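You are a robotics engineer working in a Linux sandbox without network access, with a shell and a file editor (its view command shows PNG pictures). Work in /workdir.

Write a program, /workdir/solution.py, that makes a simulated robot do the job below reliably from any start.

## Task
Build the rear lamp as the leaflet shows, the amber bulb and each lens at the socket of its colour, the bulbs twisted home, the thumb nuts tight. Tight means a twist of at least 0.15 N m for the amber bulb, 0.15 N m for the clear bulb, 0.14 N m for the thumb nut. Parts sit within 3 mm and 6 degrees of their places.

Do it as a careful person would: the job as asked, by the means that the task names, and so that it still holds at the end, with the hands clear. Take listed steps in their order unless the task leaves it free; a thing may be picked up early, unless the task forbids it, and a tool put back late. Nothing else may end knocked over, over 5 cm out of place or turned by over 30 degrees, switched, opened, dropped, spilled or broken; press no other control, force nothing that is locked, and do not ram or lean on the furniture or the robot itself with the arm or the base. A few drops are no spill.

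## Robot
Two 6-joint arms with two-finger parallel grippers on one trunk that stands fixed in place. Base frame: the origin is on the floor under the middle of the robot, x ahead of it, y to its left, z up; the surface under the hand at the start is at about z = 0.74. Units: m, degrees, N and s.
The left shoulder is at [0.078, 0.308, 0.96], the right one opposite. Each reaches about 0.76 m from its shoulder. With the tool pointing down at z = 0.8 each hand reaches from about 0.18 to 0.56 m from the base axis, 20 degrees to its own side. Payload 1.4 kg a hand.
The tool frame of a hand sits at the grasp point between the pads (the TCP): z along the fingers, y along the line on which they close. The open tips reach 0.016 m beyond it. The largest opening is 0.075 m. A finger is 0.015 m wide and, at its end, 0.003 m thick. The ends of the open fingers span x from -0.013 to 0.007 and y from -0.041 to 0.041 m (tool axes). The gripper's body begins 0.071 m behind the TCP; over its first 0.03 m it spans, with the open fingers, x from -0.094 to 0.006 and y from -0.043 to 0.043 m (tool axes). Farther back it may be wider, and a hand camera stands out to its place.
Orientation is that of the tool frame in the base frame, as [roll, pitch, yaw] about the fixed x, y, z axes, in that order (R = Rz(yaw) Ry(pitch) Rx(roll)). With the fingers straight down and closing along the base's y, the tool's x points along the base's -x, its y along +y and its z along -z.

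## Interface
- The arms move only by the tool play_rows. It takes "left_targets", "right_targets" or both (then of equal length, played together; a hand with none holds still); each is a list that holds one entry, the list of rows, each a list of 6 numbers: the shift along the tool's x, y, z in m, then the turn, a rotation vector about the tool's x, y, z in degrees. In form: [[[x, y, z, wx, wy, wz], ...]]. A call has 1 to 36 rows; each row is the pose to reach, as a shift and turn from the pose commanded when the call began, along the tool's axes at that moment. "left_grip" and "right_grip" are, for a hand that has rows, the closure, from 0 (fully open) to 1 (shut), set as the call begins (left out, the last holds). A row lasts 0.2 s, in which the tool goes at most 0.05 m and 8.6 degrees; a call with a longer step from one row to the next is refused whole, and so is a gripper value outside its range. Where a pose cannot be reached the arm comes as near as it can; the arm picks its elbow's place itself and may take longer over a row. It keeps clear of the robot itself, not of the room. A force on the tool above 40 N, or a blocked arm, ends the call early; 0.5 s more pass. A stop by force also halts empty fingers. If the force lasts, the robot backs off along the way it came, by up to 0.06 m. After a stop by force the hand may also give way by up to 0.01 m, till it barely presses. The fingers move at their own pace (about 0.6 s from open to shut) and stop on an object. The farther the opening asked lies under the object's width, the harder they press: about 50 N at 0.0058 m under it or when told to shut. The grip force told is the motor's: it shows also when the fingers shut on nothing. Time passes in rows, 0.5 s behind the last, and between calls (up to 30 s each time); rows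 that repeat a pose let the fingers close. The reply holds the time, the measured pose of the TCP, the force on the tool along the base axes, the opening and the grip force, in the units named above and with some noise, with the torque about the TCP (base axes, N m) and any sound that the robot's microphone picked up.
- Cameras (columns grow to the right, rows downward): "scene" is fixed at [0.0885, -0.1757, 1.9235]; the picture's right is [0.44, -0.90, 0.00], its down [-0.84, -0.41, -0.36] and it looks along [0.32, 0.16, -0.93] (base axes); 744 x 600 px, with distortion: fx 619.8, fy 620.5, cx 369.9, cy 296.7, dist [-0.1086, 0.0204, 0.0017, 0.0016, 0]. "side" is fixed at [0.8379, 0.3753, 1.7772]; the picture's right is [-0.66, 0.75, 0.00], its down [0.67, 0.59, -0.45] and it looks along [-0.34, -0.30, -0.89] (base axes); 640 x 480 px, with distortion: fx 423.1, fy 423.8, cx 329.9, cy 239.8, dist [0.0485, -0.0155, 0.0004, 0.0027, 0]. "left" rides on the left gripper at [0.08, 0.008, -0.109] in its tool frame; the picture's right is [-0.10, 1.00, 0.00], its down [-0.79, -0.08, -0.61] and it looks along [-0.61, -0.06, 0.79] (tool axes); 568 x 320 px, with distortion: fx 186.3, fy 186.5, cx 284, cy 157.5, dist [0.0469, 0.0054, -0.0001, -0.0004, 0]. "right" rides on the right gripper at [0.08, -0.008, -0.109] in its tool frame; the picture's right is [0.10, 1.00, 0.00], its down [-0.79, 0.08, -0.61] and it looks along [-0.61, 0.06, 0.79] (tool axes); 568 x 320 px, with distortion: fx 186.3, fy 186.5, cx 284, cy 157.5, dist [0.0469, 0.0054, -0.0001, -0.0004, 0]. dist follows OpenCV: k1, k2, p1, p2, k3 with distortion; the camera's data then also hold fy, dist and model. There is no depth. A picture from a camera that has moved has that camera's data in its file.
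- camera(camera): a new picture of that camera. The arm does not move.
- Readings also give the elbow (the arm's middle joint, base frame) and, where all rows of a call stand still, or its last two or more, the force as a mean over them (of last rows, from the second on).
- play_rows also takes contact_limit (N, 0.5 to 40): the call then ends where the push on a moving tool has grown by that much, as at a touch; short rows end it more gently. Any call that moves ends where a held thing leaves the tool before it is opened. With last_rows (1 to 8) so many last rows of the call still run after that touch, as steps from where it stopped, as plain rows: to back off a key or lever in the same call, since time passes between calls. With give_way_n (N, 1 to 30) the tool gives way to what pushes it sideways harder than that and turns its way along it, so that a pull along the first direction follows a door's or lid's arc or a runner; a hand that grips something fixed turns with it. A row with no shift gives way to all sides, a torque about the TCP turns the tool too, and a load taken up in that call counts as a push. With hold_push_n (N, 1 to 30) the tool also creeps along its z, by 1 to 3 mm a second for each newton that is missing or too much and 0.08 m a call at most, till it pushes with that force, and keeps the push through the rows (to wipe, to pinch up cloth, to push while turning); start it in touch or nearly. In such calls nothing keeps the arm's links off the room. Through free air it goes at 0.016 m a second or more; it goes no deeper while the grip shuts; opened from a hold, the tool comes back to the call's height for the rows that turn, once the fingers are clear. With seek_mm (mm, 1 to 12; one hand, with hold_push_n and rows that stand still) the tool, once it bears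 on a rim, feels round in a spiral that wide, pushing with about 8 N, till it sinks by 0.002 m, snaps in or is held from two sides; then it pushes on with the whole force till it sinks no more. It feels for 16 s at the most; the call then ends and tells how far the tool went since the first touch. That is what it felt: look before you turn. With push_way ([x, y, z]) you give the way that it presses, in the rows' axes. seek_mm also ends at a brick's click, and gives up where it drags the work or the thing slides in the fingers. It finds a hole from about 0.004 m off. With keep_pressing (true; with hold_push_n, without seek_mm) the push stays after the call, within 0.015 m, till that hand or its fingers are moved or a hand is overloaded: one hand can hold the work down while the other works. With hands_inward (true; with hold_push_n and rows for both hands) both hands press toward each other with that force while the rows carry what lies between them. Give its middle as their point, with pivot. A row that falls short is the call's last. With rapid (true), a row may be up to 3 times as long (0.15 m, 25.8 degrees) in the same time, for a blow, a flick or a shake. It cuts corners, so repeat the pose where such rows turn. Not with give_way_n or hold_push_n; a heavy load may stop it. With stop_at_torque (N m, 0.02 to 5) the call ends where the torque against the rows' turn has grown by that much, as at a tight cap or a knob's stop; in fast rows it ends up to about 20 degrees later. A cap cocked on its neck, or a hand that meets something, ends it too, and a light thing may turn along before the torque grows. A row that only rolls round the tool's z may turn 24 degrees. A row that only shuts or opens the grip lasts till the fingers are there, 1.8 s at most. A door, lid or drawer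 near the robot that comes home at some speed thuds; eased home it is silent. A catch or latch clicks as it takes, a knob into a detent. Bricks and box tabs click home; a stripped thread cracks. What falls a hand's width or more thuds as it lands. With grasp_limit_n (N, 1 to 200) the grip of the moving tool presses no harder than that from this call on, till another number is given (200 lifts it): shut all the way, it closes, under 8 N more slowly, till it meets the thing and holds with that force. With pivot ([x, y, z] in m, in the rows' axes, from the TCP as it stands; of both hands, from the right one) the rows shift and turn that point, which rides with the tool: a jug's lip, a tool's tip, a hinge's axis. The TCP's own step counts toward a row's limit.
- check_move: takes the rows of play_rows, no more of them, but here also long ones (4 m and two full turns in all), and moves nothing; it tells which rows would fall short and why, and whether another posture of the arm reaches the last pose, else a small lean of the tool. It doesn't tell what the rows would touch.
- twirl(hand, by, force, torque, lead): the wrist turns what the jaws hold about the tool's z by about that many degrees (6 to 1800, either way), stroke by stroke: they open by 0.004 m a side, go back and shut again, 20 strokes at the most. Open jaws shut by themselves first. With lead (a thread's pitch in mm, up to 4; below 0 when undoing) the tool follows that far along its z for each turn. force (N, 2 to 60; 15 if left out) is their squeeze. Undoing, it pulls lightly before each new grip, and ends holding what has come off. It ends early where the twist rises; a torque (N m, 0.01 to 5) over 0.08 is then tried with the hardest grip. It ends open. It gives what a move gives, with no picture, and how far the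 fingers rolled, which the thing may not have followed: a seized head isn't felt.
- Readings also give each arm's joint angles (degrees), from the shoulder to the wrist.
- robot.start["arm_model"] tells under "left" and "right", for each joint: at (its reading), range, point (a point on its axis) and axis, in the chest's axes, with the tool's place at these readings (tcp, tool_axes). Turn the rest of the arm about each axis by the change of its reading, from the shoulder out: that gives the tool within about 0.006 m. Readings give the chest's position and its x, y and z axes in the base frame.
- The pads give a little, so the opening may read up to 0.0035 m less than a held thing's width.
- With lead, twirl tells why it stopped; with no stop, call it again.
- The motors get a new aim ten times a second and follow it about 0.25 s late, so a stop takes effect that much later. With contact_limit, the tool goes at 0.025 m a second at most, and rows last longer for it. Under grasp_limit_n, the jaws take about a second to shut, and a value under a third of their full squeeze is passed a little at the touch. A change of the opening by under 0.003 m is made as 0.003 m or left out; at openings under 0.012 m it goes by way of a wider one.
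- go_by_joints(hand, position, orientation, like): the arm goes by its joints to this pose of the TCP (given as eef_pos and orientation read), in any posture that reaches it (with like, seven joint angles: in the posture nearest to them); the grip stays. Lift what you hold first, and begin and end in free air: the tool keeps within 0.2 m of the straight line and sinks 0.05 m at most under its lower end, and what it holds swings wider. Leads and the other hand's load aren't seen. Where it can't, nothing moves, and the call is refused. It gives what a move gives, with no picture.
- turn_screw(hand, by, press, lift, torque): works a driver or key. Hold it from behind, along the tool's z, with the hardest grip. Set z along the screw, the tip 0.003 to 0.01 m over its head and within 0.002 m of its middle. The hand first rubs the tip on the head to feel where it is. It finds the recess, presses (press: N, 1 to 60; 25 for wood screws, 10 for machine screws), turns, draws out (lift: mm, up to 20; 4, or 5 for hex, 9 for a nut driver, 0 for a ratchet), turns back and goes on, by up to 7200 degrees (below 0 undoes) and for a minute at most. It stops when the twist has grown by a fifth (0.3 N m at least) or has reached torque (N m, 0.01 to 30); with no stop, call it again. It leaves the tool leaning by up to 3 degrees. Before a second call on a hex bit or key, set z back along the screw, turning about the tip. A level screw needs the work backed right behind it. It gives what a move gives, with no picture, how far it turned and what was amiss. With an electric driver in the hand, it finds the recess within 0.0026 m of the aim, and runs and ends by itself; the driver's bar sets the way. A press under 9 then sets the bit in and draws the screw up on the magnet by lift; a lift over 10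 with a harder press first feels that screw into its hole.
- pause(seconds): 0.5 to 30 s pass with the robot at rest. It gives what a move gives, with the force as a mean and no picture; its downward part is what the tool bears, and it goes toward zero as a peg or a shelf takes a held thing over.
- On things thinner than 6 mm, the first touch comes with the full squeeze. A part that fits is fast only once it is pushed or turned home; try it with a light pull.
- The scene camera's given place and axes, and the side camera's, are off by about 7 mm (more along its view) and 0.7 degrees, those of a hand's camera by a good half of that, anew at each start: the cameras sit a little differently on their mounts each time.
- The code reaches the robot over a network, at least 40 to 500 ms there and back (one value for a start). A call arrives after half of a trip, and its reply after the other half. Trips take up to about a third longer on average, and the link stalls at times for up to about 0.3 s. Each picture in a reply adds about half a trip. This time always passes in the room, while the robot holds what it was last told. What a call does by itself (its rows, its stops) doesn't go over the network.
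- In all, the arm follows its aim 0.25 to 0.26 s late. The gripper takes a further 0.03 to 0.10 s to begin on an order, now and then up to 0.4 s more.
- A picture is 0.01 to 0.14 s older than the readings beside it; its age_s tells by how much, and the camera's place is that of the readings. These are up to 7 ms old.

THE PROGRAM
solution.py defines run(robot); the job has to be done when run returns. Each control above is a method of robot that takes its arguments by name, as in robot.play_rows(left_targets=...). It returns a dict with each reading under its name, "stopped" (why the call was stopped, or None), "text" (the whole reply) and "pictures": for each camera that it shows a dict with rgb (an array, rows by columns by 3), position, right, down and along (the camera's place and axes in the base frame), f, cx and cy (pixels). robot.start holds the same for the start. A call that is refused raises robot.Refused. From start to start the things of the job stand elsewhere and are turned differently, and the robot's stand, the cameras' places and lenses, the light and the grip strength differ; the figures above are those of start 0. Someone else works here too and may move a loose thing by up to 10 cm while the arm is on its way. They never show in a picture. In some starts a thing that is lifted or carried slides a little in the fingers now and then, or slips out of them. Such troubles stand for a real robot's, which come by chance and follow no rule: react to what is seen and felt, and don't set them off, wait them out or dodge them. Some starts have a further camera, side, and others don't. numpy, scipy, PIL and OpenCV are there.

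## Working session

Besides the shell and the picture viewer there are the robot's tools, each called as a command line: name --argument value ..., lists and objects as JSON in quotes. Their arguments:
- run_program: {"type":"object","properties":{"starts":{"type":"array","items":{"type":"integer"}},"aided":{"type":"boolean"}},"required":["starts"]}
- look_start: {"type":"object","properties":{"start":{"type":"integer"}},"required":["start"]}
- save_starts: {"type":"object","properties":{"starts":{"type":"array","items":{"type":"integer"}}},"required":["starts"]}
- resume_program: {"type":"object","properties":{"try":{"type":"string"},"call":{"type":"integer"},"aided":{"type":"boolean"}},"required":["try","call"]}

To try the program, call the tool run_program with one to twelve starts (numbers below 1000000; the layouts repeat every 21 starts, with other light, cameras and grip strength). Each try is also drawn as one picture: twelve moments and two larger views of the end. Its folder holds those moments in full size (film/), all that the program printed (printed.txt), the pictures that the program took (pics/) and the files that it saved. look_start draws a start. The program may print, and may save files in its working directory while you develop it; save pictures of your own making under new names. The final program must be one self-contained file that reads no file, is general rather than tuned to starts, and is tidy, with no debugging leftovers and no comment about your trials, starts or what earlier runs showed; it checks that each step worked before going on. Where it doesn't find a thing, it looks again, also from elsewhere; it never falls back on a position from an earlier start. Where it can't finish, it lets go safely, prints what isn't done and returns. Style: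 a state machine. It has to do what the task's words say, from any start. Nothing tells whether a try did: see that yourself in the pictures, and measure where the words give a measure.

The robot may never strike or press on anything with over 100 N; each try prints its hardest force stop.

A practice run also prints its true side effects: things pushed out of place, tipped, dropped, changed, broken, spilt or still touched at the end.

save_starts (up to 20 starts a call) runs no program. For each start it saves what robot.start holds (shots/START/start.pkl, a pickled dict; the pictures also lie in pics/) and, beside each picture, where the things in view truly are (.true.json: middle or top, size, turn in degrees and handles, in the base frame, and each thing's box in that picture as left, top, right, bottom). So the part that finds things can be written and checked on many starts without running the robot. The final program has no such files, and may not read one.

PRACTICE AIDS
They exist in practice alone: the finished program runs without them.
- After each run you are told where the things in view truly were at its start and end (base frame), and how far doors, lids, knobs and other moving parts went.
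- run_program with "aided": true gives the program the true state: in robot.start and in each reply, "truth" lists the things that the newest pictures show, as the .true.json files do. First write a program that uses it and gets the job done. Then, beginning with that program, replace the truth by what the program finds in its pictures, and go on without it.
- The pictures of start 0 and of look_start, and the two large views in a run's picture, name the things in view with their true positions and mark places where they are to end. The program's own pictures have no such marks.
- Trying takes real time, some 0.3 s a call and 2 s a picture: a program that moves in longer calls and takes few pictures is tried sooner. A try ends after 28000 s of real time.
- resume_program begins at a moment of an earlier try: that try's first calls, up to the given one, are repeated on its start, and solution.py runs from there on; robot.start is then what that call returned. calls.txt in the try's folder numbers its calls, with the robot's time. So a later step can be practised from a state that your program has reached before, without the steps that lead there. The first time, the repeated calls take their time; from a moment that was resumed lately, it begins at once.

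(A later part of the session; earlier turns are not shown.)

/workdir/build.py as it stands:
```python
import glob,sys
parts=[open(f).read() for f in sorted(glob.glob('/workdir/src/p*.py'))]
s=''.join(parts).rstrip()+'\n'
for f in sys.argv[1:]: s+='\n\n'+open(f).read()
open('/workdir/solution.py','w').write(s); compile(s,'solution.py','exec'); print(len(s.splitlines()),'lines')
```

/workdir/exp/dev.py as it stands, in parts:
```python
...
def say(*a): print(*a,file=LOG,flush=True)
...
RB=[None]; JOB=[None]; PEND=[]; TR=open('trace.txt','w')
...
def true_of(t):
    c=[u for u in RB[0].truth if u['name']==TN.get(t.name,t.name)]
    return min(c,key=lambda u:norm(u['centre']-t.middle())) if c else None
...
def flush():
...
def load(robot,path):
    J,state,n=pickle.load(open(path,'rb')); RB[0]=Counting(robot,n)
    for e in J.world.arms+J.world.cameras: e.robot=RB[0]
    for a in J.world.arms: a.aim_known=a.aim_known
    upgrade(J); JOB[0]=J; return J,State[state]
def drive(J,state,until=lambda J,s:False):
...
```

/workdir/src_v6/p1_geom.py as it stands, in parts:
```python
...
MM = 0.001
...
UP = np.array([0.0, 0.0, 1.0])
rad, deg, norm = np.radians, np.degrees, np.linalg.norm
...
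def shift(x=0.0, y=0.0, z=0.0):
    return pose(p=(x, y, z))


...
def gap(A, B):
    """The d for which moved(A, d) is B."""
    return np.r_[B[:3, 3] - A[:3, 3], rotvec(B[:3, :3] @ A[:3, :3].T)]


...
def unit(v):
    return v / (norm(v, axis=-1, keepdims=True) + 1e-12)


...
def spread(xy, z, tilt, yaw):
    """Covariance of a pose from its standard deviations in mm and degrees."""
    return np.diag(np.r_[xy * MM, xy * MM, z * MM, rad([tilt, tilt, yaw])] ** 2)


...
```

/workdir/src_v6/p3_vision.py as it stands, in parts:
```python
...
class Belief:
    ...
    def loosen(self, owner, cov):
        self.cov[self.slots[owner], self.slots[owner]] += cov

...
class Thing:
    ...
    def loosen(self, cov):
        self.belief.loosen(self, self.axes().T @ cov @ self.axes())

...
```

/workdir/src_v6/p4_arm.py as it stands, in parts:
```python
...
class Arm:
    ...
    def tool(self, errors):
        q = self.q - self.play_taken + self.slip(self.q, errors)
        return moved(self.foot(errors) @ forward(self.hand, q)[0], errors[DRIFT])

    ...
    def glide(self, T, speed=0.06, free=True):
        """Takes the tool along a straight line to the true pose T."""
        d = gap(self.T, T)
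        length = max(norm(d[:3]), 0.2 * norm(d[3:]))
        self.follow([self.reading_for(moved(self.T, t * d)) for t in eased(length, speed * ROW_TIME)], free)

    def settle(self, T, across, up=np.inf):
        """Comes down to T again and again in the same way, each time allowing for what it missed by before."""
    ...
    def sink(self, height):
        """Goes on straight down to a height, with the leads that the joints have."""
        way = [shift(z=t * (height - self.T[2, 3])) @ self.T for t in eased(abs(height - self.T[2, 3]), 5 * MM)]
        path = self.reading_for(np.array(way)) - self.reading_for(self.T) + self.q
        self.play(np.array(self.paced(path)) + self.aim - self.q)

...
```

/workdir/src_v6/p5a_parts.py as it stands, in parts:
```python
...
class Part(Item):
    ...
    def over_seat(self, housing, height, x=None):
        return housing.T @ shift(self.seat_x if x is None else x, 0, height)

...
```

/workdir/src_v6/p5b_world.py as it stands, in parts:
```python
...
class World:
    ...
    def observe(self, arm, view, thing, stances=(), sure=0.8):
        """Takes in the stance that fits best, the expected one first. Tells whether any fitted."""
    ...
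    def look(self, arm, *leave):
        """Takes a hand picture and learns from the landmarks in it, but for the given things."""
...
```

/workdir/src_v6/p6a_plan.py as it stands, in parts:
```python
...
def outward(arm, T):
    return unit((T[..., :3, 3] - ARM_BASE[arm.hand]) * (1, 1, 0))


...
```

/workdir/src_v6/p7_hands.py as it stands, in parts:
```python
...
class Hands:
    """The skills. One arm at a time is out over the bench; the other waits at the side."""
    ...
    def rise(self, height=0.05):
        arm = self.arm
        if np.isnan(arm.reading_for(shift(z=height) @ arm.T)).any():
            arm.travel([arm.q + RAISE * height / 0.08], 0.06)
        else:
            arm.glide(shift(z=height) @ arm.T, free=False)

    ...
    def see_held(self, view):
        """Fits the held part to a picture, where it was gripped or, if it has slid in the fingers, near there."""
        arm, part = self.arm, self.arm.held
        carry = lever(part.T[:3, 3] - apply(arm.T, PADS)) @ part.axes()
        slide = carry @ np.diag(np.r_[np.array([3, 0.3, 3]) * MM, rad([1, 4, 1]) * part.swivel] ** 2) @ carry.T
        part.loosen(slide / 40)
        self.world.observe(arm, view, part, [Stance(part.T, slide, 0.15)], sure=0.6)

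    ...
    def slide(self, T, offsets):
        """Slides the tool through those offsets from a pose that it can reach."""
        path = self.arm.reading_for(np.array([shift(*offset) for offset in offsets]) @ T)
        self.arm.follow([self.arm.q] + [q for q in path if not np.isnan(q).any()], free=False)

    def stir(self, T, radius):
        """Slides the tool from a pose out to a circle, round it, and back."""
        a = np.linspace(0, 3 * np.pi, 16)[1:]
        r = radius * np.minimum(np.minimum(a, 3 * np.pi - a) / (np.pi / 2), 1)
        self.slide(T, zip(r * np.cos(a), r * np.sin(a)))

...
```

```bash
cd /workdir && awk '$1>=766 && $1<=790' runs/070_start22/trace.txt | cut -c1-120; cat > exp/y.py <<'E'
def truth_miss():
    T=RB[0].truth; J=JOB[0]; part=J.hands.arm.held
    n=true_of(part); b=[u for u in T if u['name']=='chrome bezel']
    if not n or not b: return ''
    y=rad(b[0]['yaw']); d=(np.array(n['centre'])-b[0]['centre'])*1e3
    return f"true r {norm(d[:2]):.1f} across {d[1]*np.cos(y)-d[0]*np.sin(y):.1f} z {n['centre'][2]} tilt {n['tilt']} bez {b[0]['centre']} {b[0]['yaw']}"
def experiment(self,part,tool):
    arm,w=self.arm,self.world; housing=w.housing
    for k,(off,stirs) in enumerate([((0,0),(3,5)),((0,0),(3,5)),((4,0),()),((0,0),()),((0,3),(3,5)),((3,0),(3,5)),((-3,0),(3,5)),((0,-2),(3,5)),((0,-4),())]):
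        o=shift(*np.array(off)*MM)
        arm.glide(o@tool(part.hover),0.04); view=w.look(arm,housing); w.observe(arm,view,housing); self.see_held(view); housing.loosen(spread(0.7,.02,.02,.3))
        arm.settle(o@tool(part.hover),0.9*MM)
        probe=o@tool(44*MM); arm.sink(probe[2,3])
        centre=shift(*outward(arm,probe)*-1.5*MM+UP*MM)@probe
        for r in stirs: self.stir(centre,r*MM)
        self.see_held(w.look(arm)); miss=gap(part.over_seat(housing,part.aim),part.T)[:3]
        say('EXP',k,off,stirs,'miss',miss*1e3,truth_miss())
        side=unit(arm.T[:3,1]*(1,1,0))*(-1)**k; before=arm.T
        self.slide(centre,[side*s*MM for s in (2,4,6,8,8)])
        housing.loosen(spread(2,.02,.02,1))
        self.see_held(w.look(arm)); miss=gap(part.over_seat(housing,part.aim),part.T)[:3]
        say('EXP   drag along %.1f went %.1f'%(miss@side*1e3,gap(before,arm.T)[:3]@side*1e3),miss*1e3,arm.force,truth_miss())
        self.slide(shift(*outward(arm,probe)*-1.5*MM+UP*MM)@tool(44*MM),[(0,0)]*2)
        self.rise(0.012)
    raise SystemExit
def run(robot):
    J,state=load(robot,CK); Hands.feel_in=experiment
    try: drive(J,state)
    except SystemExit: flush()
CK='/workdir/runs/070_start36/ck_651.pkl'
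E
python3 build.py exp/dev.py exp/y.py
```

```text
766 r slide stir tcp [459.   39.4  68.9] inH [139.7  -0.1  47.8] lag  w 18.6 27.0 [-1.4 -0.5 -4.2] -0.08
767 r slide stir tcp [460.   38.1  70.6] inH [138.4  -1.4  49.5] lag  w 18.6 26.3 [ 1.7  2.7 -1.4] -0.03
769 r open let_go tcp [460.2  37.9  69.7] inH [134.7   2.8  69.3] lag  w 29.5 0.0 [0.6 0.5 0.6] 0.01
770 r glide rise tcp [460.1  37.9 120.3] inH [134.7   2.3 120. ] lag  w 29.5 0.1 [ 0.3  1.6 -2.9] 0.0
772 l travel go tcp [277.1 164.7 253. ] inH [245.  194.3 254.8] lag  w 74.7 0.1 [ 4.5 -1.7  2.1] 0.06
773 l open go tcp [277.3 164.6 252.8] inH [244.9 194.1 254.7] lag  w 59.8 0.1 [0.3 0.3 0.2] -0.04
774 l open go tcp [277.3 164.6 252.8] inH [244.9 194.1 254.7] lag  w 34.7 0.1 [-0.1  0.5 -0.6] 0.01
775 l travel go tcp [462.3  39.4 119.6] inH [136.3   0.3 119.2] lag  w 31.9 0.1 [-6.7  4.8 -1.1] -0.03
777 l glide turn_home tcp [466.5  38.4  72.3] inH [135.5  -3.3  72.2] lag  w 31.9 0.0 [0.1 0.  2.6] -0.03
779 l swing turn_home tcp [463.9  39.1  68.1] inH [136.1  -1.6  68.2] lag  w 31.9 0.0 [ 1.5 -1.   2.9] 0.07
780 l shut turn_home tcp [463.3  39.4  67.5] inH [136.4  -1.   67.6] lag  w 18.6 49.7 [-3.1  2.  -0.1] -0.01
781 l shut turn_home tcp [463.3  39.5  67.2] inH [136.4  -0.9  67.3] lag  w 18.6 50.0 [-3.1  1.7  0.1] -0.01
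782 l swing turn_home tcp [461.   41.7  68.6] inH [138.5   1.6  68.7] lag  w 18.6 50.5 [-5.8  5.1  0. ] 0.04
783 l swing turn_home tcp [465.4  42.2  67.3] inH [139.4  -2.8  67.4] lag  w 18.6 50.1 [ 3.9 -3.5  1. ] 0.06
784 l swing turn_home tcp [466.2  42.1  67.5] inH [139.3  -3.6  67.6] lag  w 18.6 49.7 [ 5.2 -2.8 -0.8] 0.04
785 l open turn_home tcp [465.4  42.7  67.3] inH [139.8  -2.7  67.4] lag  w 31.6 0.1 [-0.4  0.7 -0.4] -0.07
786 l swing turn_home tcp [461.9  39.8  62.3] inH [136.7   0.6  62.4] lag  w 31.6 0.0 [ 6.3 -4.6 -1.2] -0.05
787 l swing turn_home tcp [461.4  40.4  61.4] inH [137.3   1.1  61.4] lag  w 31.6 0.1 [ 5.7 -5.1 -0.8] 0.03
788 l shut turn_home tcp [462.2  39.9  60.9] inH [136.8   0.3  60.9] lag  w 4.7 49.9 [ 1.6 -0.8 -0.1] -0.05
789 l shut turn_home tcp [462.3  39.8  61. ] inH [136.7   0.2  61. ] lag  w 4.7 50.3 [ 1.4 -1.   0.4] 0.03
790 l open recover tcp [462.3  39.8  61. ] inH [136.7   0.2  61. ] lag  w 18.9 0.1 [-2.3  0.3 -0.5] 0.01
2858 lines
```

resume_program --try "runs/070_start36" --call 651 --aided true

```text
start 36: the program ran to its end; ended at 1366 s after 103 calls; force stops 0; side effects: lamp nut is still touched; picture: runs/071_start36/film.png
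truly, at the start (base frame, m): lamp housing middle [0.463, 0.107, 0.764], turned 117.0 degrees; reflector bowl middle [0.513, 0.578, 0.76], turned -85.0 degrees; amber lens middle [0.484, -0.357, 0.759], turned -118.0 degrees; reflector bowl middle [0.486, 0.442, 0.76], turned -107.0 degrees; red lens middle [0.478, -0.131, 0.759], turned -121.0 degrees; reflector bowl middle [0.661, 0.042, 0.756], turned -123.0 degrees; clear lens middle [0.538, -0.251, 0.759], turned 165.0 degrees; blue seal middle [0.668, 0.393, 0.758], turned -102.0 degrees; chrome bezel middle [0.671, -0.201, 0.76], turned -94.0 degrees; amber bulb middle [0.433, 0.376, 0.769], turned -90.0 degrees; clear bulb middle [0.373, 0.369, 0.751], turned -29.0 degrees; clear bulb middle [0.383, 0.451, 0.751], turned 48.0 degrees; thumb nut middle [0.396, -0.113, 0.747], turned -129.0 degrees; thumb nut middle [0.384, -0.16, 0.747], turned 89.0 degrees; bulb block middle [0.433, 0.376, 0.748], turned -90.0 degrees; reflector block middle [0.538, 0.439, 0.747], turned -95.0 degrees
truly, at the end (base frame, m): lamp housing middle [0.418, 0.073, 0.764], turned 94.0 degrees; reflector bowl middle [0.426, 0.073, 0.764], turned -119.0 degrees; amber lens middle [0.43, -0.001, 0.791], turned -53.0 degrees; reflector bowl middle [0.421, 0.147, 0.764], turned 159.0 degrees; red lens middle [0.426, 0.073, 0.791], turned -95.0 degrees; reflector bowl middle [0.43, -0.001, 0.764], turned -155.0 degrees; clear lens middle [0.421, 0.146, 0.791], turned -143.0 degrees; blue seal middle [0.425, 0.073, 0.771], turned -86.0 degrees; chrome bezel middle [0.426, 0.074, 0.779], turned -86.0 degrees; amber bulb middle [0.43, -0.001, 0.777], turned 134.0 degrees; clear bulb middle [0.42, 0.147, 0.777], turned -12.0 degrees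; clear bulb middle [0.425, 0.073, 0.777], turned 109.0 degrees; thumb nut middle [0.418, 0.212, 0.803], turned 88.0 degrees; thumb nut middle [0.435, -0.064, 0.789], turned 81.0 degrees; bulb block middle [0.433, 0.376, 0.748], turned -90.0 degrees; reflector block middle [0.538, 0.439, 0.747], turned -95.0 degrees
```

```bash
cd /workdir && grep EXP runs/071_start36/log.txt; cat exp/y.py; wc -l src/*.py; ls runs | tail -12
```

```text
EXP 0 (0, 0) (3, 5) miss [-2.7  0.9  2.5] true r 138.4 across -0.3 z 0.795 tilt 0 bez [0.424, 0.073, 0.779] -86.0
EXP   drag along 2.8 went 0.9 [-2.8  0.9  2.9] [ 6.3 -0.9  1.7] true r 138.4 across -0.3 z 0.795 tilt 0 bez [0.424, 0.073, 0.779] -86.0
EXP 1 (0, 0) (3, 5) miss [-1.1 -1.8  4. ] true r 134.2 across 1.4 z 0.796 tilt 0 bez [0.425, 0.074, 0.779] -86.0
EXP   drag along 3.3 went 3.8 [ 1.2 -3.9  4.4] [-5.5  1.6  2.6] true r 132.1 across 3.2 z 0.796 tilt 1 bez [0.425, 0.074, 0.779] -86.0
EXP 2 (4, 0) () miss [4.8 1.1 4.3] true r 137.0 across 7.6 z 0.796 tilt 0 bez [0.425, 0.074, 0.779] -86.0
EXP   drag along -2.5 went 2.3 [3.5 0.6 5.6] [ 6.4 -1.1  0.3] true r 137.1 across 5.6 z 0.796 tilt 1 bez [0.425, 0.074, 0.779] -86.0
EXP 3 (0, 0) () miss [ 1.1 -0.1  5.5] true r 136.1 across 3.5 z 0.796 tilt 1 bez [0.425, 0.074, 0.779] -86.0
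EXP   drag along 2.1 went 1.8 [ 1.3 -1.8  5.6] [-4.4  1.7  2.8] true r 135.1 across 4.4 z 0.796 tilt 2 bez [0.425, 0.074, 0.779] -86.0
EXP 4 (0, 3) (3, 5) miss [2.5 2.4 7. ] true r 139.1 across 5.7 z 0.796 tilt 1 bez [0.425, 0.074, 0.779] -86.0
EXP   drag along 0.5 went 1.9 [1.5 2.9 6.5] [ 6.2 -2.8  1.4] true r 139.1 across 4.7 z 0.796 tilt 2 bez [0.425, 0.074, 0.779] -86.0
EXP 5 (3, 0) (3, 5) miss [ 1.7 -1.6  6.6] true r 135.1 across 4.4 z 0.796 tilt 1 bez [0.425, 0.074, 0.779] -86.0
EXP   drag along 3.9 went 2.1 [ 2.7 -2.9  7.2] [-6.6  0.9  2.9] true r 134.1 across 5.4 z 0.796 tilt 2 bez [0.425, 0.074, 0.779] -86.0
EXP 6 (-3, 0) (3, 5) miss [-4.  -0.2  6.3] true r 137.4 across -0.4 z 0.795 tilt 0 bez [0.425, 0.074, 0.779] -86.0
EXP   drag along 3.2 went 1.1 [-4.  -0.1  5.8] [ 5.8 -1.2  2.6] true r 137.4 across -0.4 z 0.795 tilt 0 bez [0.425, 0.074, 0.779] -86.0
EXP 7 (0, -2) (3, 5) miss [ 0.8 -4.1  7.4] true r 133.1 across 4.3 z 0.796 tilt 1 bez [0.425, 0.074, 0.779] -86.0
EXP   drag along 3.0 went 0.8 [ 0.6 -4.1  8.4] [-5.4  1.5  4.2] true r 133.1 across 4.3 z 0.796 tilt 1 bez [0.425, 0.074, 0.779] -86.0
EXP 8 (0, -4) () miss [ 1.2 -3.7  8.9] true r 134.1 across 5.4 z 0.796 tilt 1 bez [0.425, 0.074, 0.779] -86.0
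EXP   drag along -2.9 went 1.6 [ 1.  -3.6  8.7] [ 6.3 -1.1  3.2] true r 134.1 across 4.4 z 0.796 tilt 2 bez [0.425, 0.074, 0.779] -86.0
def truth_miss():
    T=RB[0].truth; J=JOB[0]; part=J.hands.arm.held
    n=true_of(part); b=[u for u in T if u['name']=='chrome bezel']
    if not n or not b: return ''
    y=rad(b[0]['yaw']); d=(np.array(n['centre'])-b[0]['centre'])*1e3
    return f"true r {norm(d[:2]):.1f} across {d[1]*np.cos(y)-d[0]*np.sin(y):.1f} z {n['centre'][2]} tilt {n['tilt']} bez {b[0]['centre']} {b[0]['yaw']}"
def experiment(self,part,tool):
    arm,w=self.arm,self.world; housing=w.housing
    for k,(off,stirs) in enumerate([((0,0),(3,5)),((0,0),(3,5)),((4,0),()),((0,0),()),((0,3),(3,5)),((3,0),(3,5)),((-3,0),(3,5)),((0,-2),(3,5)),((0,-4),())]):
        o=shift(*np.array(off)*MM)
        arm.glide(o@tool(part.hover),0.04); view=w.look(arm,housing); w.observe(arm,view,housing); self.see_held(view); housing.loosen(spread(0.7,.02,.02,.3))
        arm.settle(o@tool(part.hover),0.9*MM)
        probe=o@tool(44*MM); arm.sink(probe[2,3])
        centre=shift(*outward(arm,probe)*-1.5*MM+UP*MM)@probe
        for r in stirs: self.stir(centre,r*MM)
        self.see_held(w.look(arm)); miss=gap(part.over_seat(housing,part.aim),part.T)[:3]
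        say('EXP',k,off,stirs,'miss',miss*1e3,truth_miss())
        side=unit(arm.T[:3,1]*(1,1,0))*(-1)**k; before=arm.T
        self.slide(centre,[side*s*MM for s in (2,4,6,8,8)])
        housing.loosen(spread(2,.02,.02,1))
        self.see_held(w.look(arm)); miss=gap(part.over_seat(housing,part.aim),part.T)[:3]
        say('EXP   drag along %.1f went %.1f'%(miss@side*1e3,gap(before,arm.T)[:3]@side*1e3),miss*1e3,arm.force,truth_miss())
        self.slide(shift(*outward(arm,probe)*-1.5*MM+UP*MM)@tool(44*MM),[(0,0)]*2)
        self.rise(0.012)
    raise SystemExit
def run(robot):
    J,state=load(robot,CK); Hands.feel_in=experiment
    try: drive(J,state)
    except SystemExit: flush()
CK='/workdir/runs/070_start36/ck_651.pkl'
   170 src/p1_geom.py
   214 src/p2_shapes.py
   332 src/p3_vision.py
   277 src/p4_arm.py
    72 src/p4b_survey.py
   388 src/p5a_parts.py
   247 src/p5b_world.py
   226 src/p6a_plan.py
    99 src/p6b_drag.py
   387 src/p7_hands.py
   272 src/p8_job.py
  2684 total
069_start15
069_start17
069_start18
069_start19
069_start5
070_start20
070_start22
070_start26
070_start29
070_start36
070_start63
071_start36
```

```bash
cd /workdir && cat src/p7_hands.py
```

```text
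# ---------------------------------------------------------------- what the hands do

PARKED_SWING = rad(90)
PADS = np.array([0, 0, 10 * MM])
SWING = np.sin(np.arange(1, 16) * np.pi / 5)
CROSS = np.vstack([np.outer(SWING, axis) for axis in np.eye(3)[:2]])
TIGHT, SNUG, RUBBING = 0.27, 0.19, 0.08


class Hands:
    """The skills. One arm at a time is out over the bench; the other waits at the side."""

    def __init__(self, world):
        self.world, self.arm = world, None

    def park(self, arm=None):
        arm, self.arm = arm or self.arm, None
        if arm:
            way = Planner(self.world, arm.held).route(arm, np.r_[arm.q[0], FOLDED[1:]])
            arm.travel(way + [np.r_[SIDE[arm.hand] * PARKED_SWING, FOLDED[1:]]], 0.22)

    def go(self, arm, T, opening=None):
        goal = arm.reading_for(T)
        if np.isnan(goal).any():
            raise Trouble(f"the {arm.hand} arm cannot reach that far")
        if arm is not self.arm:
            self.park()
            self.arm = arm
            arm.travel([np.r_[np.clip(goal[0], -rad(45), rad(45)), FOLDED[1:]]], 0.22)
        if opening is not None and abs(arm.width - opening) > 2 * MM:
            arm.open(opening)
        arm.travel(Planner(self.world, arm.held).route(arm, goal), 0.12 if arm.held else 0.2)

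    def rise(self, height=0.05):
        arm = self.arm
        if np.isnan(arm.reading_for(shift(z=height) @ arm.T)).any():
            arm.travel([arm.q + RAISE * height / 0.08], 0.06)
        else:
            arm.glide(shift(z=height) @ arm.T, free=False)

    def view(self, point, distance, turn=0.0, arms=None):
        """Brings a camera, with open fingers, to where it sees a point well."""
        self.go(*Planner(self.world).viewpoint(point, distance, turn, arms), OPENING)

    def expect(self, item):
        """Looks at a thing that has to be in view, and gives the picture."""
        item.loosen(spread(0.4, 0.02, 0.02, 0.15))
        view = self.world.look(self.arm, item)
        if not self.world.identify(self.arm, view, item):
            item.status = Status.SPOTTED
            raise Trouble(f"the {item.name} is not where it was")
        return view

    def see_held(self, view):
        """Fits the held part to a picture, where it was gripped or, if it has slid in the fingers, near there."""
        arm, part = self.arm, self.arm.held
        carry = lever(part.T[:3, 3] - apply(arm.T, PADS)) @ part.axes()
        slide = carry @ np.diag(np.r_[np.array([3, 0.3, 3]) * MM, rad([1, 4, 1]) * part.swivel] ** 2) @ carry.T
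        part.loosen(slide / 40)
        self.world.observe(arm, view, part, [Stance(part.T, slide, 0.15)], sure=0.6)

    def still_holds(self):
        """Squeezes again, and tells whether the part is still there."""
        arm = self.arm
        part, arm.held = arm.held, None
        arm.shut(part.force)
        if arm.width > arm.held_width / 2:
            arm.held = part
        else:
            self.world.note_fall(part)
        return arm.held is not None

    # Carrying

    def pick_up(self, part, way):
        """Tells whether the part is held; it is left alone if it turns out to lie otherwise than planned for."""
        arm = way.arm

        def tool(height=0.0):
            return shift(z=height) @ part.T @ way.spin @ way.grip.tool

        planned, part.fumbles = tool(), part.fumbles + 1
        if part.fumbles > 4:
            self.world.dismiss(part)
            raise Trouble(f"the {part.name} cannot be gripped where it seems to be")
        self.go(arm, tool(0.05), way.opening)
        for height in (0.022, 0.0):
            self.expect(part)
            change = gap(planned, tool())
            if norm(change[:3]) > 8 * MM or norm(change[3:]) > rad(10):
                self.rise(0.03)
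                return False
            arm.glide(tool(height), 0.04, free=height > 0)
        part.status = Status.SPOTTED
        arm.settle(tool(), 2 * MM, 2.5 * MM)
        if gap(tool(), arm.T)[2] > 6 * MM:
            raise Trouble(f"the fingers did not get down to the {part.name}")
        if apply(tool(), TIP)[:, 2].min() < BENCH + 1.5 * MM:
            arm.sink(tool(-3 * MM)[2, 3])
        arm.shut(part.force)
        if not part.widths[0] < arm.width < part.widths[1]:
            part.fallen = True
            raise Trouble(f"the grip on the {part.name} is {arm.width / MM:.0f} mm wide")
        local = inv(arm.T) @ part.T @ way.spin
        local[1, 3] -= apply(local, way.grip.tool[:3, 3])[1]
        carry = lever(arm.T[:3, :3] @ (local[:3, 3] - PADS))
        part.put(arm.T @ local, carry @ part.in_hand @ carry.T, arm)
        part.status, part.nudges, part.misses, part.fumbles, part.pressed = Status.KNOWN, 0, 0, 0, False
        arm.held, arm.held_width = part, arm.width
        self.rise()
        self.see_held(self.world.picture(arm))
        return True

    def end_spin(self, goal, lenient=True):
        """The spin in which the held part can best be brought to a pose; unless lenient, only with ease."""
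        arm, part = self.arm, self.arm.held
        planner = Planner(self.world, part, lenient=lenient)
        cost, i = planner.cheapest(arm, goal @ part.spins @ inv(part.local), part.release)
        return part.spins[i] if cost < (np.inf if lenient else 4) else None

    def let_go(self, T, cov, parent=None):
        part = self.arm.held
        part.put(T, cov, parent)
        self.arm.open(part.release if parent else part.opening)
        self.rise()

    def set_down(self, goal):
        arm, part, spin = self.arm, self.arm.held, self.end_spin(goal)
        if spin is None:
            raise Trouble(f"there is no way to put the {part.name} down")
        self.go(arm, shift(z=0.04) @ goal @ spin @ inv(part.local))
        self.see_held(self.world.look(arm))
        arm.glide(shift(z=-2 * MM) @ goal @ spin @ inv(part.local), 0.04, free=False)
        if isinstance(part, Lens) and abs(goal[2, 2]) < 0.7:
            self.fold_down(part)
            goal = part.upright(0, 0)
        part.status = Status.SPOTTED
        self.let_go(shift(*gap(goal @ spin, part.T)[:2]) @ goal, spread(2.5, 0.3, 0.3, 3))
        if not self.world.identify(arm, self.world.look(arm, part), part):
            part.fallen = True

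    def fold_down(self, lens):
        """A lens that is held on edge by its flange swivels upright in a light grip, as that edge drags on the bench."""
        arm = self.arm
        arm.shut(12)
        back = -unit(lens.T[:3, 2] * (1, 1, 0))
        arm.glide(shift(z=-4 * MM) @ arm.T, 0.03, free=False)
        arm.glide(moved(arm.T, np.r_[(45 * back - 20 * UP) * MM, 0.4 * np.cross(UP, arm.T[:3, 2])]), 0.03, free=False)

    def put_aside(self):
        """Puts the held part down: a plate on its rest, any other at a free spot clear of the housing."""
        part, housing = self.arm.held, self.world.housing
        if isinstance(part, Plate):
            goals = [self.world.rests[part].T @ shift(0, y * MM, part.raised) for y in (0, 20, -20)]
        else:
            around = apply(housing.T, box((-200, 200), (-90, 90), (0, 0)))
            spots = Planner(self.world, part).free_spots(part, [around])
            spots.sort(key=lambda spot: spot[0] + 5 * norm(spot[1] - part.middle()[:2]))
            goals = [T for _, (x, y) in spots for T in part.set_downs(x, y)]
        options = (T for lenient in (False, True) for T in goals if self.end_spin(T, lenient) is not None)
        self.set_down(next(options, goals[0]))

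    def slide(self, T, offsets):
        """Slides the tool through those offsets from a pose that it can reach."""
        path = self.arm.reading_for(np.array([shift(*offset) for offset in offsets]) @ T)
        self.arm.follow([self.arm.q] + [q for q in path if not np.isnan(q).any()], free=False)

    def stir(self, T, radius):
        """Slides the tool from a pose out to a circle, round it, and back."""
        a = np.linspace(0, 3 * np.pi, 16)[1:]
        r = radius * np.minimum(np.minimum(a, 3 * np.pi - a) / (np.pi / 2), 1)
        self.slide(T, zip(r * np.cos(a), r * np.sin(a)))

    def fit(self, offsets):
        """Lowers the held part into its seat, and lets go. The offsets to try are steps along and across the way
        in which its place is least sure."""
        arm, part, housing = self.arm, self.arm.held, self.world.housing
        spin = self.end_spin(part.at_release(housing))
        if spin is None:
            raise Trouble(f"there is no way to bring the {part.name} to its seat")

        def tool(height):
            return shift(*beyond) @ part.over_seat(housing, height) @ spin @ inv(part.local)

        beyond = np.zeros(3)
        self.go(arm, tool(part.hover + 0.035))
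        self.see_held(self.expect(housing))
        enter = self.hook_in if isinstance(part, Reflector) else self.feel_in
        for step in offsets:
            arm.glide(tool(part.hover), 0.04)
            view = self.world.look(arm, housing)
            self.world.observe(arm, view, housing)
            self.see_held(view)
            housing.loosen(spread(0.7, 0.02, 0.02, 0.3))
            beyond = np.r_[self.world.unsure_ways(part, housing) @ step, 0]
            beyond *= part.catch * (1 + 0.8 * ramp(sight_slope(arm, arm.T), -0.6, -0.3))
            if enter(part, tool):
                if part.aim < part.mouth - 10 * MM:
                    arm.glide(shift(z=tool(part.aim)[2, 3] - arm.T[2, 3]) @ arm.T, 0.03, free=False)
                part.status, part.turned = Status.SEATED, 0.0
                return self.let_go(part.over_seat(housing, part.seat), part.in_seat, housing)
            self.rise(part.hover - part.mouth)
        raise Trouble(f"the {part.name} does not go in")

    def feel_in(self, part, tool):
        """Sinks the hovering part a little past the mouth of its seat, and stirs it there while it is caught.
        A nut sinks too little on its stud to feel that, so it is always stirred, and then looked at."""
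        arm, is_nut = self.arm, isinstance(part, Nut)
        arm.settle(tool(part.hover), 0.9 * MM)
        for probe in map(tool, part.probes):
            arm.sink(probe[2, 3])
            # An arm that bears on something creeps outward.
            centre = shift(*outward(arm, probe) * -1.5 * MM + UP * MM) @ probe
            for radius in (3 * MM, 5 * MM):
                if is_nut or gap(probe, arm.T)[2] > 3.5 * MM:
                    self.stir(centre, radius)
            if is_nut:
                self.see_held(self.world.look(arm))
                miss = gap(part.over_seat(self.world.housing, part.aim), part.T)
                part.misses += 1
                return norm(miss[:2]) < (1.3 + 0.2 * min(part.misses, 5)) * MM and 0 < miss[2] < 8 * MM
            if gap(probe, arm.T)[2] > 4 * MM:
                return False
        return True

    def hook_in(self, part, tool):
        """A reflector fits its socket closely: it is set down tilted and a little short, slid outward until
        the low edge of its hole meets the socket, and then set straight."""
        arm, mouth = self.arm, (tool(part.mouth) @ part.local)[:3, 3]
        out = outward(arm, tool(part.mouth))

        def tilted(tilt, beyond, over):
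            turn = pose(rot(np.cross(out, UP) * rad(tilt)), mouth + (out * beyond + UP * over) * MM)
            return turn @ pose(p=-mouth) @ tool(part.mouth)

        tilt = next((t for t in (9, 6, 3) if posture_cost(arm, tilted(t, 0, 0), 0) < np.inf), 0)
        arm.glide(tilted(tilt, -3, 7), 0.03)
        arm.settle(tilted(tilt, -3, 7), 1.2 * MM)
        path = [(-3, over) for over in (5, 2, -1, -3)] + [(-3 + 8 * t, -4 - 2 * t) for t in np.linspace(0, 1, 7)]
        arm.follow([arm.reading_for(tilted(tilt, *point)) for point in path], free=False)
        if part.T[2, 3] > mouth[2] - 1.5 * MM:
            return False
        arm.glide(tilted(0, 0, -10), 0.025, free=False)
        return part.T[2, 3] < mouth[2] - 4 * MM

    def rub_in(self, part, hanging):
        """Presses a part that may hang as given into its seat. Tells whether it was down at all its points."""
        points = sorted(part.presses, key=lambda point: -apply(hanging, point)[2])
        return all([self.press(part, point, apply(hanging, point) - apply(part.T, point)) for point in points[:1]]
                   + [self.press(part, point, np.zeros(3)) for point in points[1:]])

    def press(self, part, point, off):
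        """Sets the shut fingertips on a point that is off as given, and rubs it to and fro across its place,
        where it can drop in. Tells whether it is down."""
        poses = np.array([pinch_above(apply(part.T, point), pitch, yaw)
                          for pitch in (0, 15, 30) for yaw in rad(np.arange(0, 360, 15))])
        planner = Planner(self.world, part, lenient=True)
        ways = [(*planner.cheapest(arm, shift(z=2 * MM) @ poses, 0), arm) for arm in self.world.arms]
        cost, i, arm = min(ways, key=lambda way: way[0] + (way[2] is not self.arm))
        if cost == np.inf:
            return True
        self.go(arm, shift(*off + UP * 0.035) @ poses[i], 0)
        self.world.look(arm)
        arm.glide(shift(*off[:2], -2 * MM) @ poses[i], 0.03, free=False)
        way = heading(-off if norm(off[:2]) > 3 * MM else self.world.housing.T[:3, 1])
        centre = shift(*outward(arm, poses[i]) * -3 * MM) @ poses[i]
        height = gap(poses[i], arm.T)[2]
        for turn in rad([0, 45, 90]):
            if height > 2 * MM or turn == 0 and isinstance(part, Plate):
                self.slide(centre, part.rub * CROSS @ rot_z(way + turn).T + UP * (height - 5.5 * MM))
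                arm.glide(shift(z=-2 * MM) @ centre, 0.03, free=False)
                height = gap(poses[i], arm.T)[2]
        self.rise()
        return height < 3.5 * MM

    # Turning

    def turn_home(self, part, arm, pitch, first, last):
        """Turns a bulb or a nut clockwise, stroke by stroke, until it is tight."""
        housing = self.world.housing

        def tool(yaw):
            return pose(p=part.over_seat(housing, 0)[:3, 3]) @ part.turn_grip(pitch, yaw)

        def swing(start, end, free):
            count = int(np.ceil(abs(end - start) / rad(7.5)))
            arm.follow([arm.reading_for(tool(yaw)) for yaw in np.linspace(start, end, count + 1)[1:]], free)

        first = min(first, (first + last) / 2 + rad(part.most_turn) / 4)
        self.go(arm, shift(z=0.05) @ tool(first), part.turn_opening)
        self.expect(housing)
        arm.glide(tool(first), 0.04)
        for stroke in itertools.takewhile(lambda _: part.turned <= part.most_turn, itertools.count()):
            if stroke % 3 == 0:
                self.expect(housing)
            yaw, torque, snug = first - rad(7), 0.0, 0
            swing(first, yaw, True)
            if gap(tool(yaw), arm.T)[2] > 3 * MM:
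                arm.sink(tool(yaw)[2, 3] + MM)
            idle = arm.moment[2]
            arm.shut(50)
            if not part.widths[0] < arm.width < part.widths[1]:
                self.world.doubt(part, 2)
                raise Trouble(f"the grip on the seated {part.name} is {arm.width / MM:.0f} mm wide")
            while yaw > last and torque < TIGHT and snug < 4:
                step = 4 if torque > RUBBING else np.clip(part.easy_turn - part.turned, 14, 75)
                step = min(rad(step), yaw - last + 1e-6)
                swing(yaw, yaw - step, False)
                yaw, part.turned, torque = yaw - step, part.turned + deg(step), arm.moment[2] - idle
                snug = snug + 1 if torque > SNUG else 0
            arm.open(part.turn_opening)
            housing.loosen(spread(1, 0.02, 0.02, 0.4 if torque < RUBBING else 3))
            if torque >= TIGHT or snug >= 4:
                self.world.tick_off(part)
                return self.rise()
            swing(yaw, first, True)
        self.world.doubt(part, 4)
        raise Trouble(f"the {part.name} does not get tight")

    # Hauling

    def draw_near(self, plate):
        """Hooks the shut fingertips into a hole of a plate that lies too far to be gripped, and draws it nearer."""
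        planner = Planner(self.world, plate, lenient=True)

        def tool(arm, x, pitch):
            hole = plate.T @ shift(x, 0, -5 * MM)
            return pinch_above(hole[:3, 3] - outward(arm, hole) * 8 * MM, pitch, heading(outward(arm, hole)))

        ways = list(itertools.product(self.world.arms, SOCKETS, range(0, 61, 3)))
        costs = [planner.cheapest(way[0], tool(*way)[None], 0)[0] + 4 * (way[1] != 0) for way in ways]
        if min(costs) == np.inf:
            raise Trouble(f"the {plate.name} lies out of reach")
        arm, *_ = way = ways[np.argmin(costs)]
        self.go(arm, shift(z=0.04) @ tool(*way), 0)
        self.expect(plate)
        plate.status, back = Status.SPOTTED, plate.T[:3, 1] * -np.sign(plate.T[:3, 1] @ outward(arm, plate.T))
        arm.glide(tool(*way), 0.04, free=False)
        for offset in (50 * back - 4 * UP, 40 * back):
            arm.glide(shift(*offset * MM) @ tool(*way), 0.03, free=False)
        plate.put(shift(*back * 20 * MM) @ plate.T, spread(10, 0.3, 0.2, 6))
        self.rise()
        self.view(plate.middle(), 0.14, arms=[arm])
        self.expect(plate)
        self.world.rests[plate].lay_under(plate)

    def pull(self, stud, pull):
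        """Pinches a stud and draws the housing along the bench by it."""
        world, housing = self.world, self.world.housing
        planner = Planner(world, housing)
        height = 44 * MM if world.bezel.parent is housing else 36 * MM
        steps = [shift(*pull * t) for t in np.linspace(0, 1, 5)]

        def tool(pitch, yaw):
            return pinch_above(apply(housing.T, (stud, 0, height)), pitch, yaw)

        options = []
        for arm, pitch, turn in itertools.product(world.arms, range(0, 56, 5), rad([0, -30, 30])):
            yaw = heading(apply(housing.T, (stud, 0, 0)) + np.r_[pull / 2, 0] - ARM_BASE[arm.hand]) + turn
            poses = np.array(steps) @ tool(pitch, yaw)
            cost = planner.strain(arm, poses).max() + (pitch / 35) ** 2 + abs(turn)
            options.append((cost + max(planner.crowding(T, 0.02) for T in poses) if cost < 9 else np.inf, arm, pitch, yaw))
        cost, arm, pitch, yaw = min(options, key=lambda option: option[0])
        if cost == np.inf:
            raise Trouble("no hand can pull the housing")
        before = housing.T
        self.go(arm, shift(z=0.05) @ tool(pitch, yaw), 36 * MM)
        self.expect(housing)
        if norm(gap(before, housing.T)[:2]) > 0.01:
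            return
        arm.glide(tool(pitch, yaw), 0.04, free=False)
        arm.shut(20)
        if not 2 * MM < arm.width < 22 * MM:
            raise Trouble("the fingers missed the stud")
        start, held = tool(pitch, yaw), arm.T
        housing.status = Status.SPOTTED
        try:
            arm.glide(steps[-1] @ start, 0.05, free=False)
            short = pull - gap(held, arm.T)[:2]
            if 6 * MM < norm(short) < 0.03:
                arm.glide(shift(*short) @ steps[-1] @ start, 0.04, free=False)
        finally:
            housing.put(on_bench(*trailed(place_of(housing.T), stud, gap(held, arm.T)[:2])), spread(6, 0.3, 0.1, 4))
        arm.open(30 * MM)
        self.rise()
```

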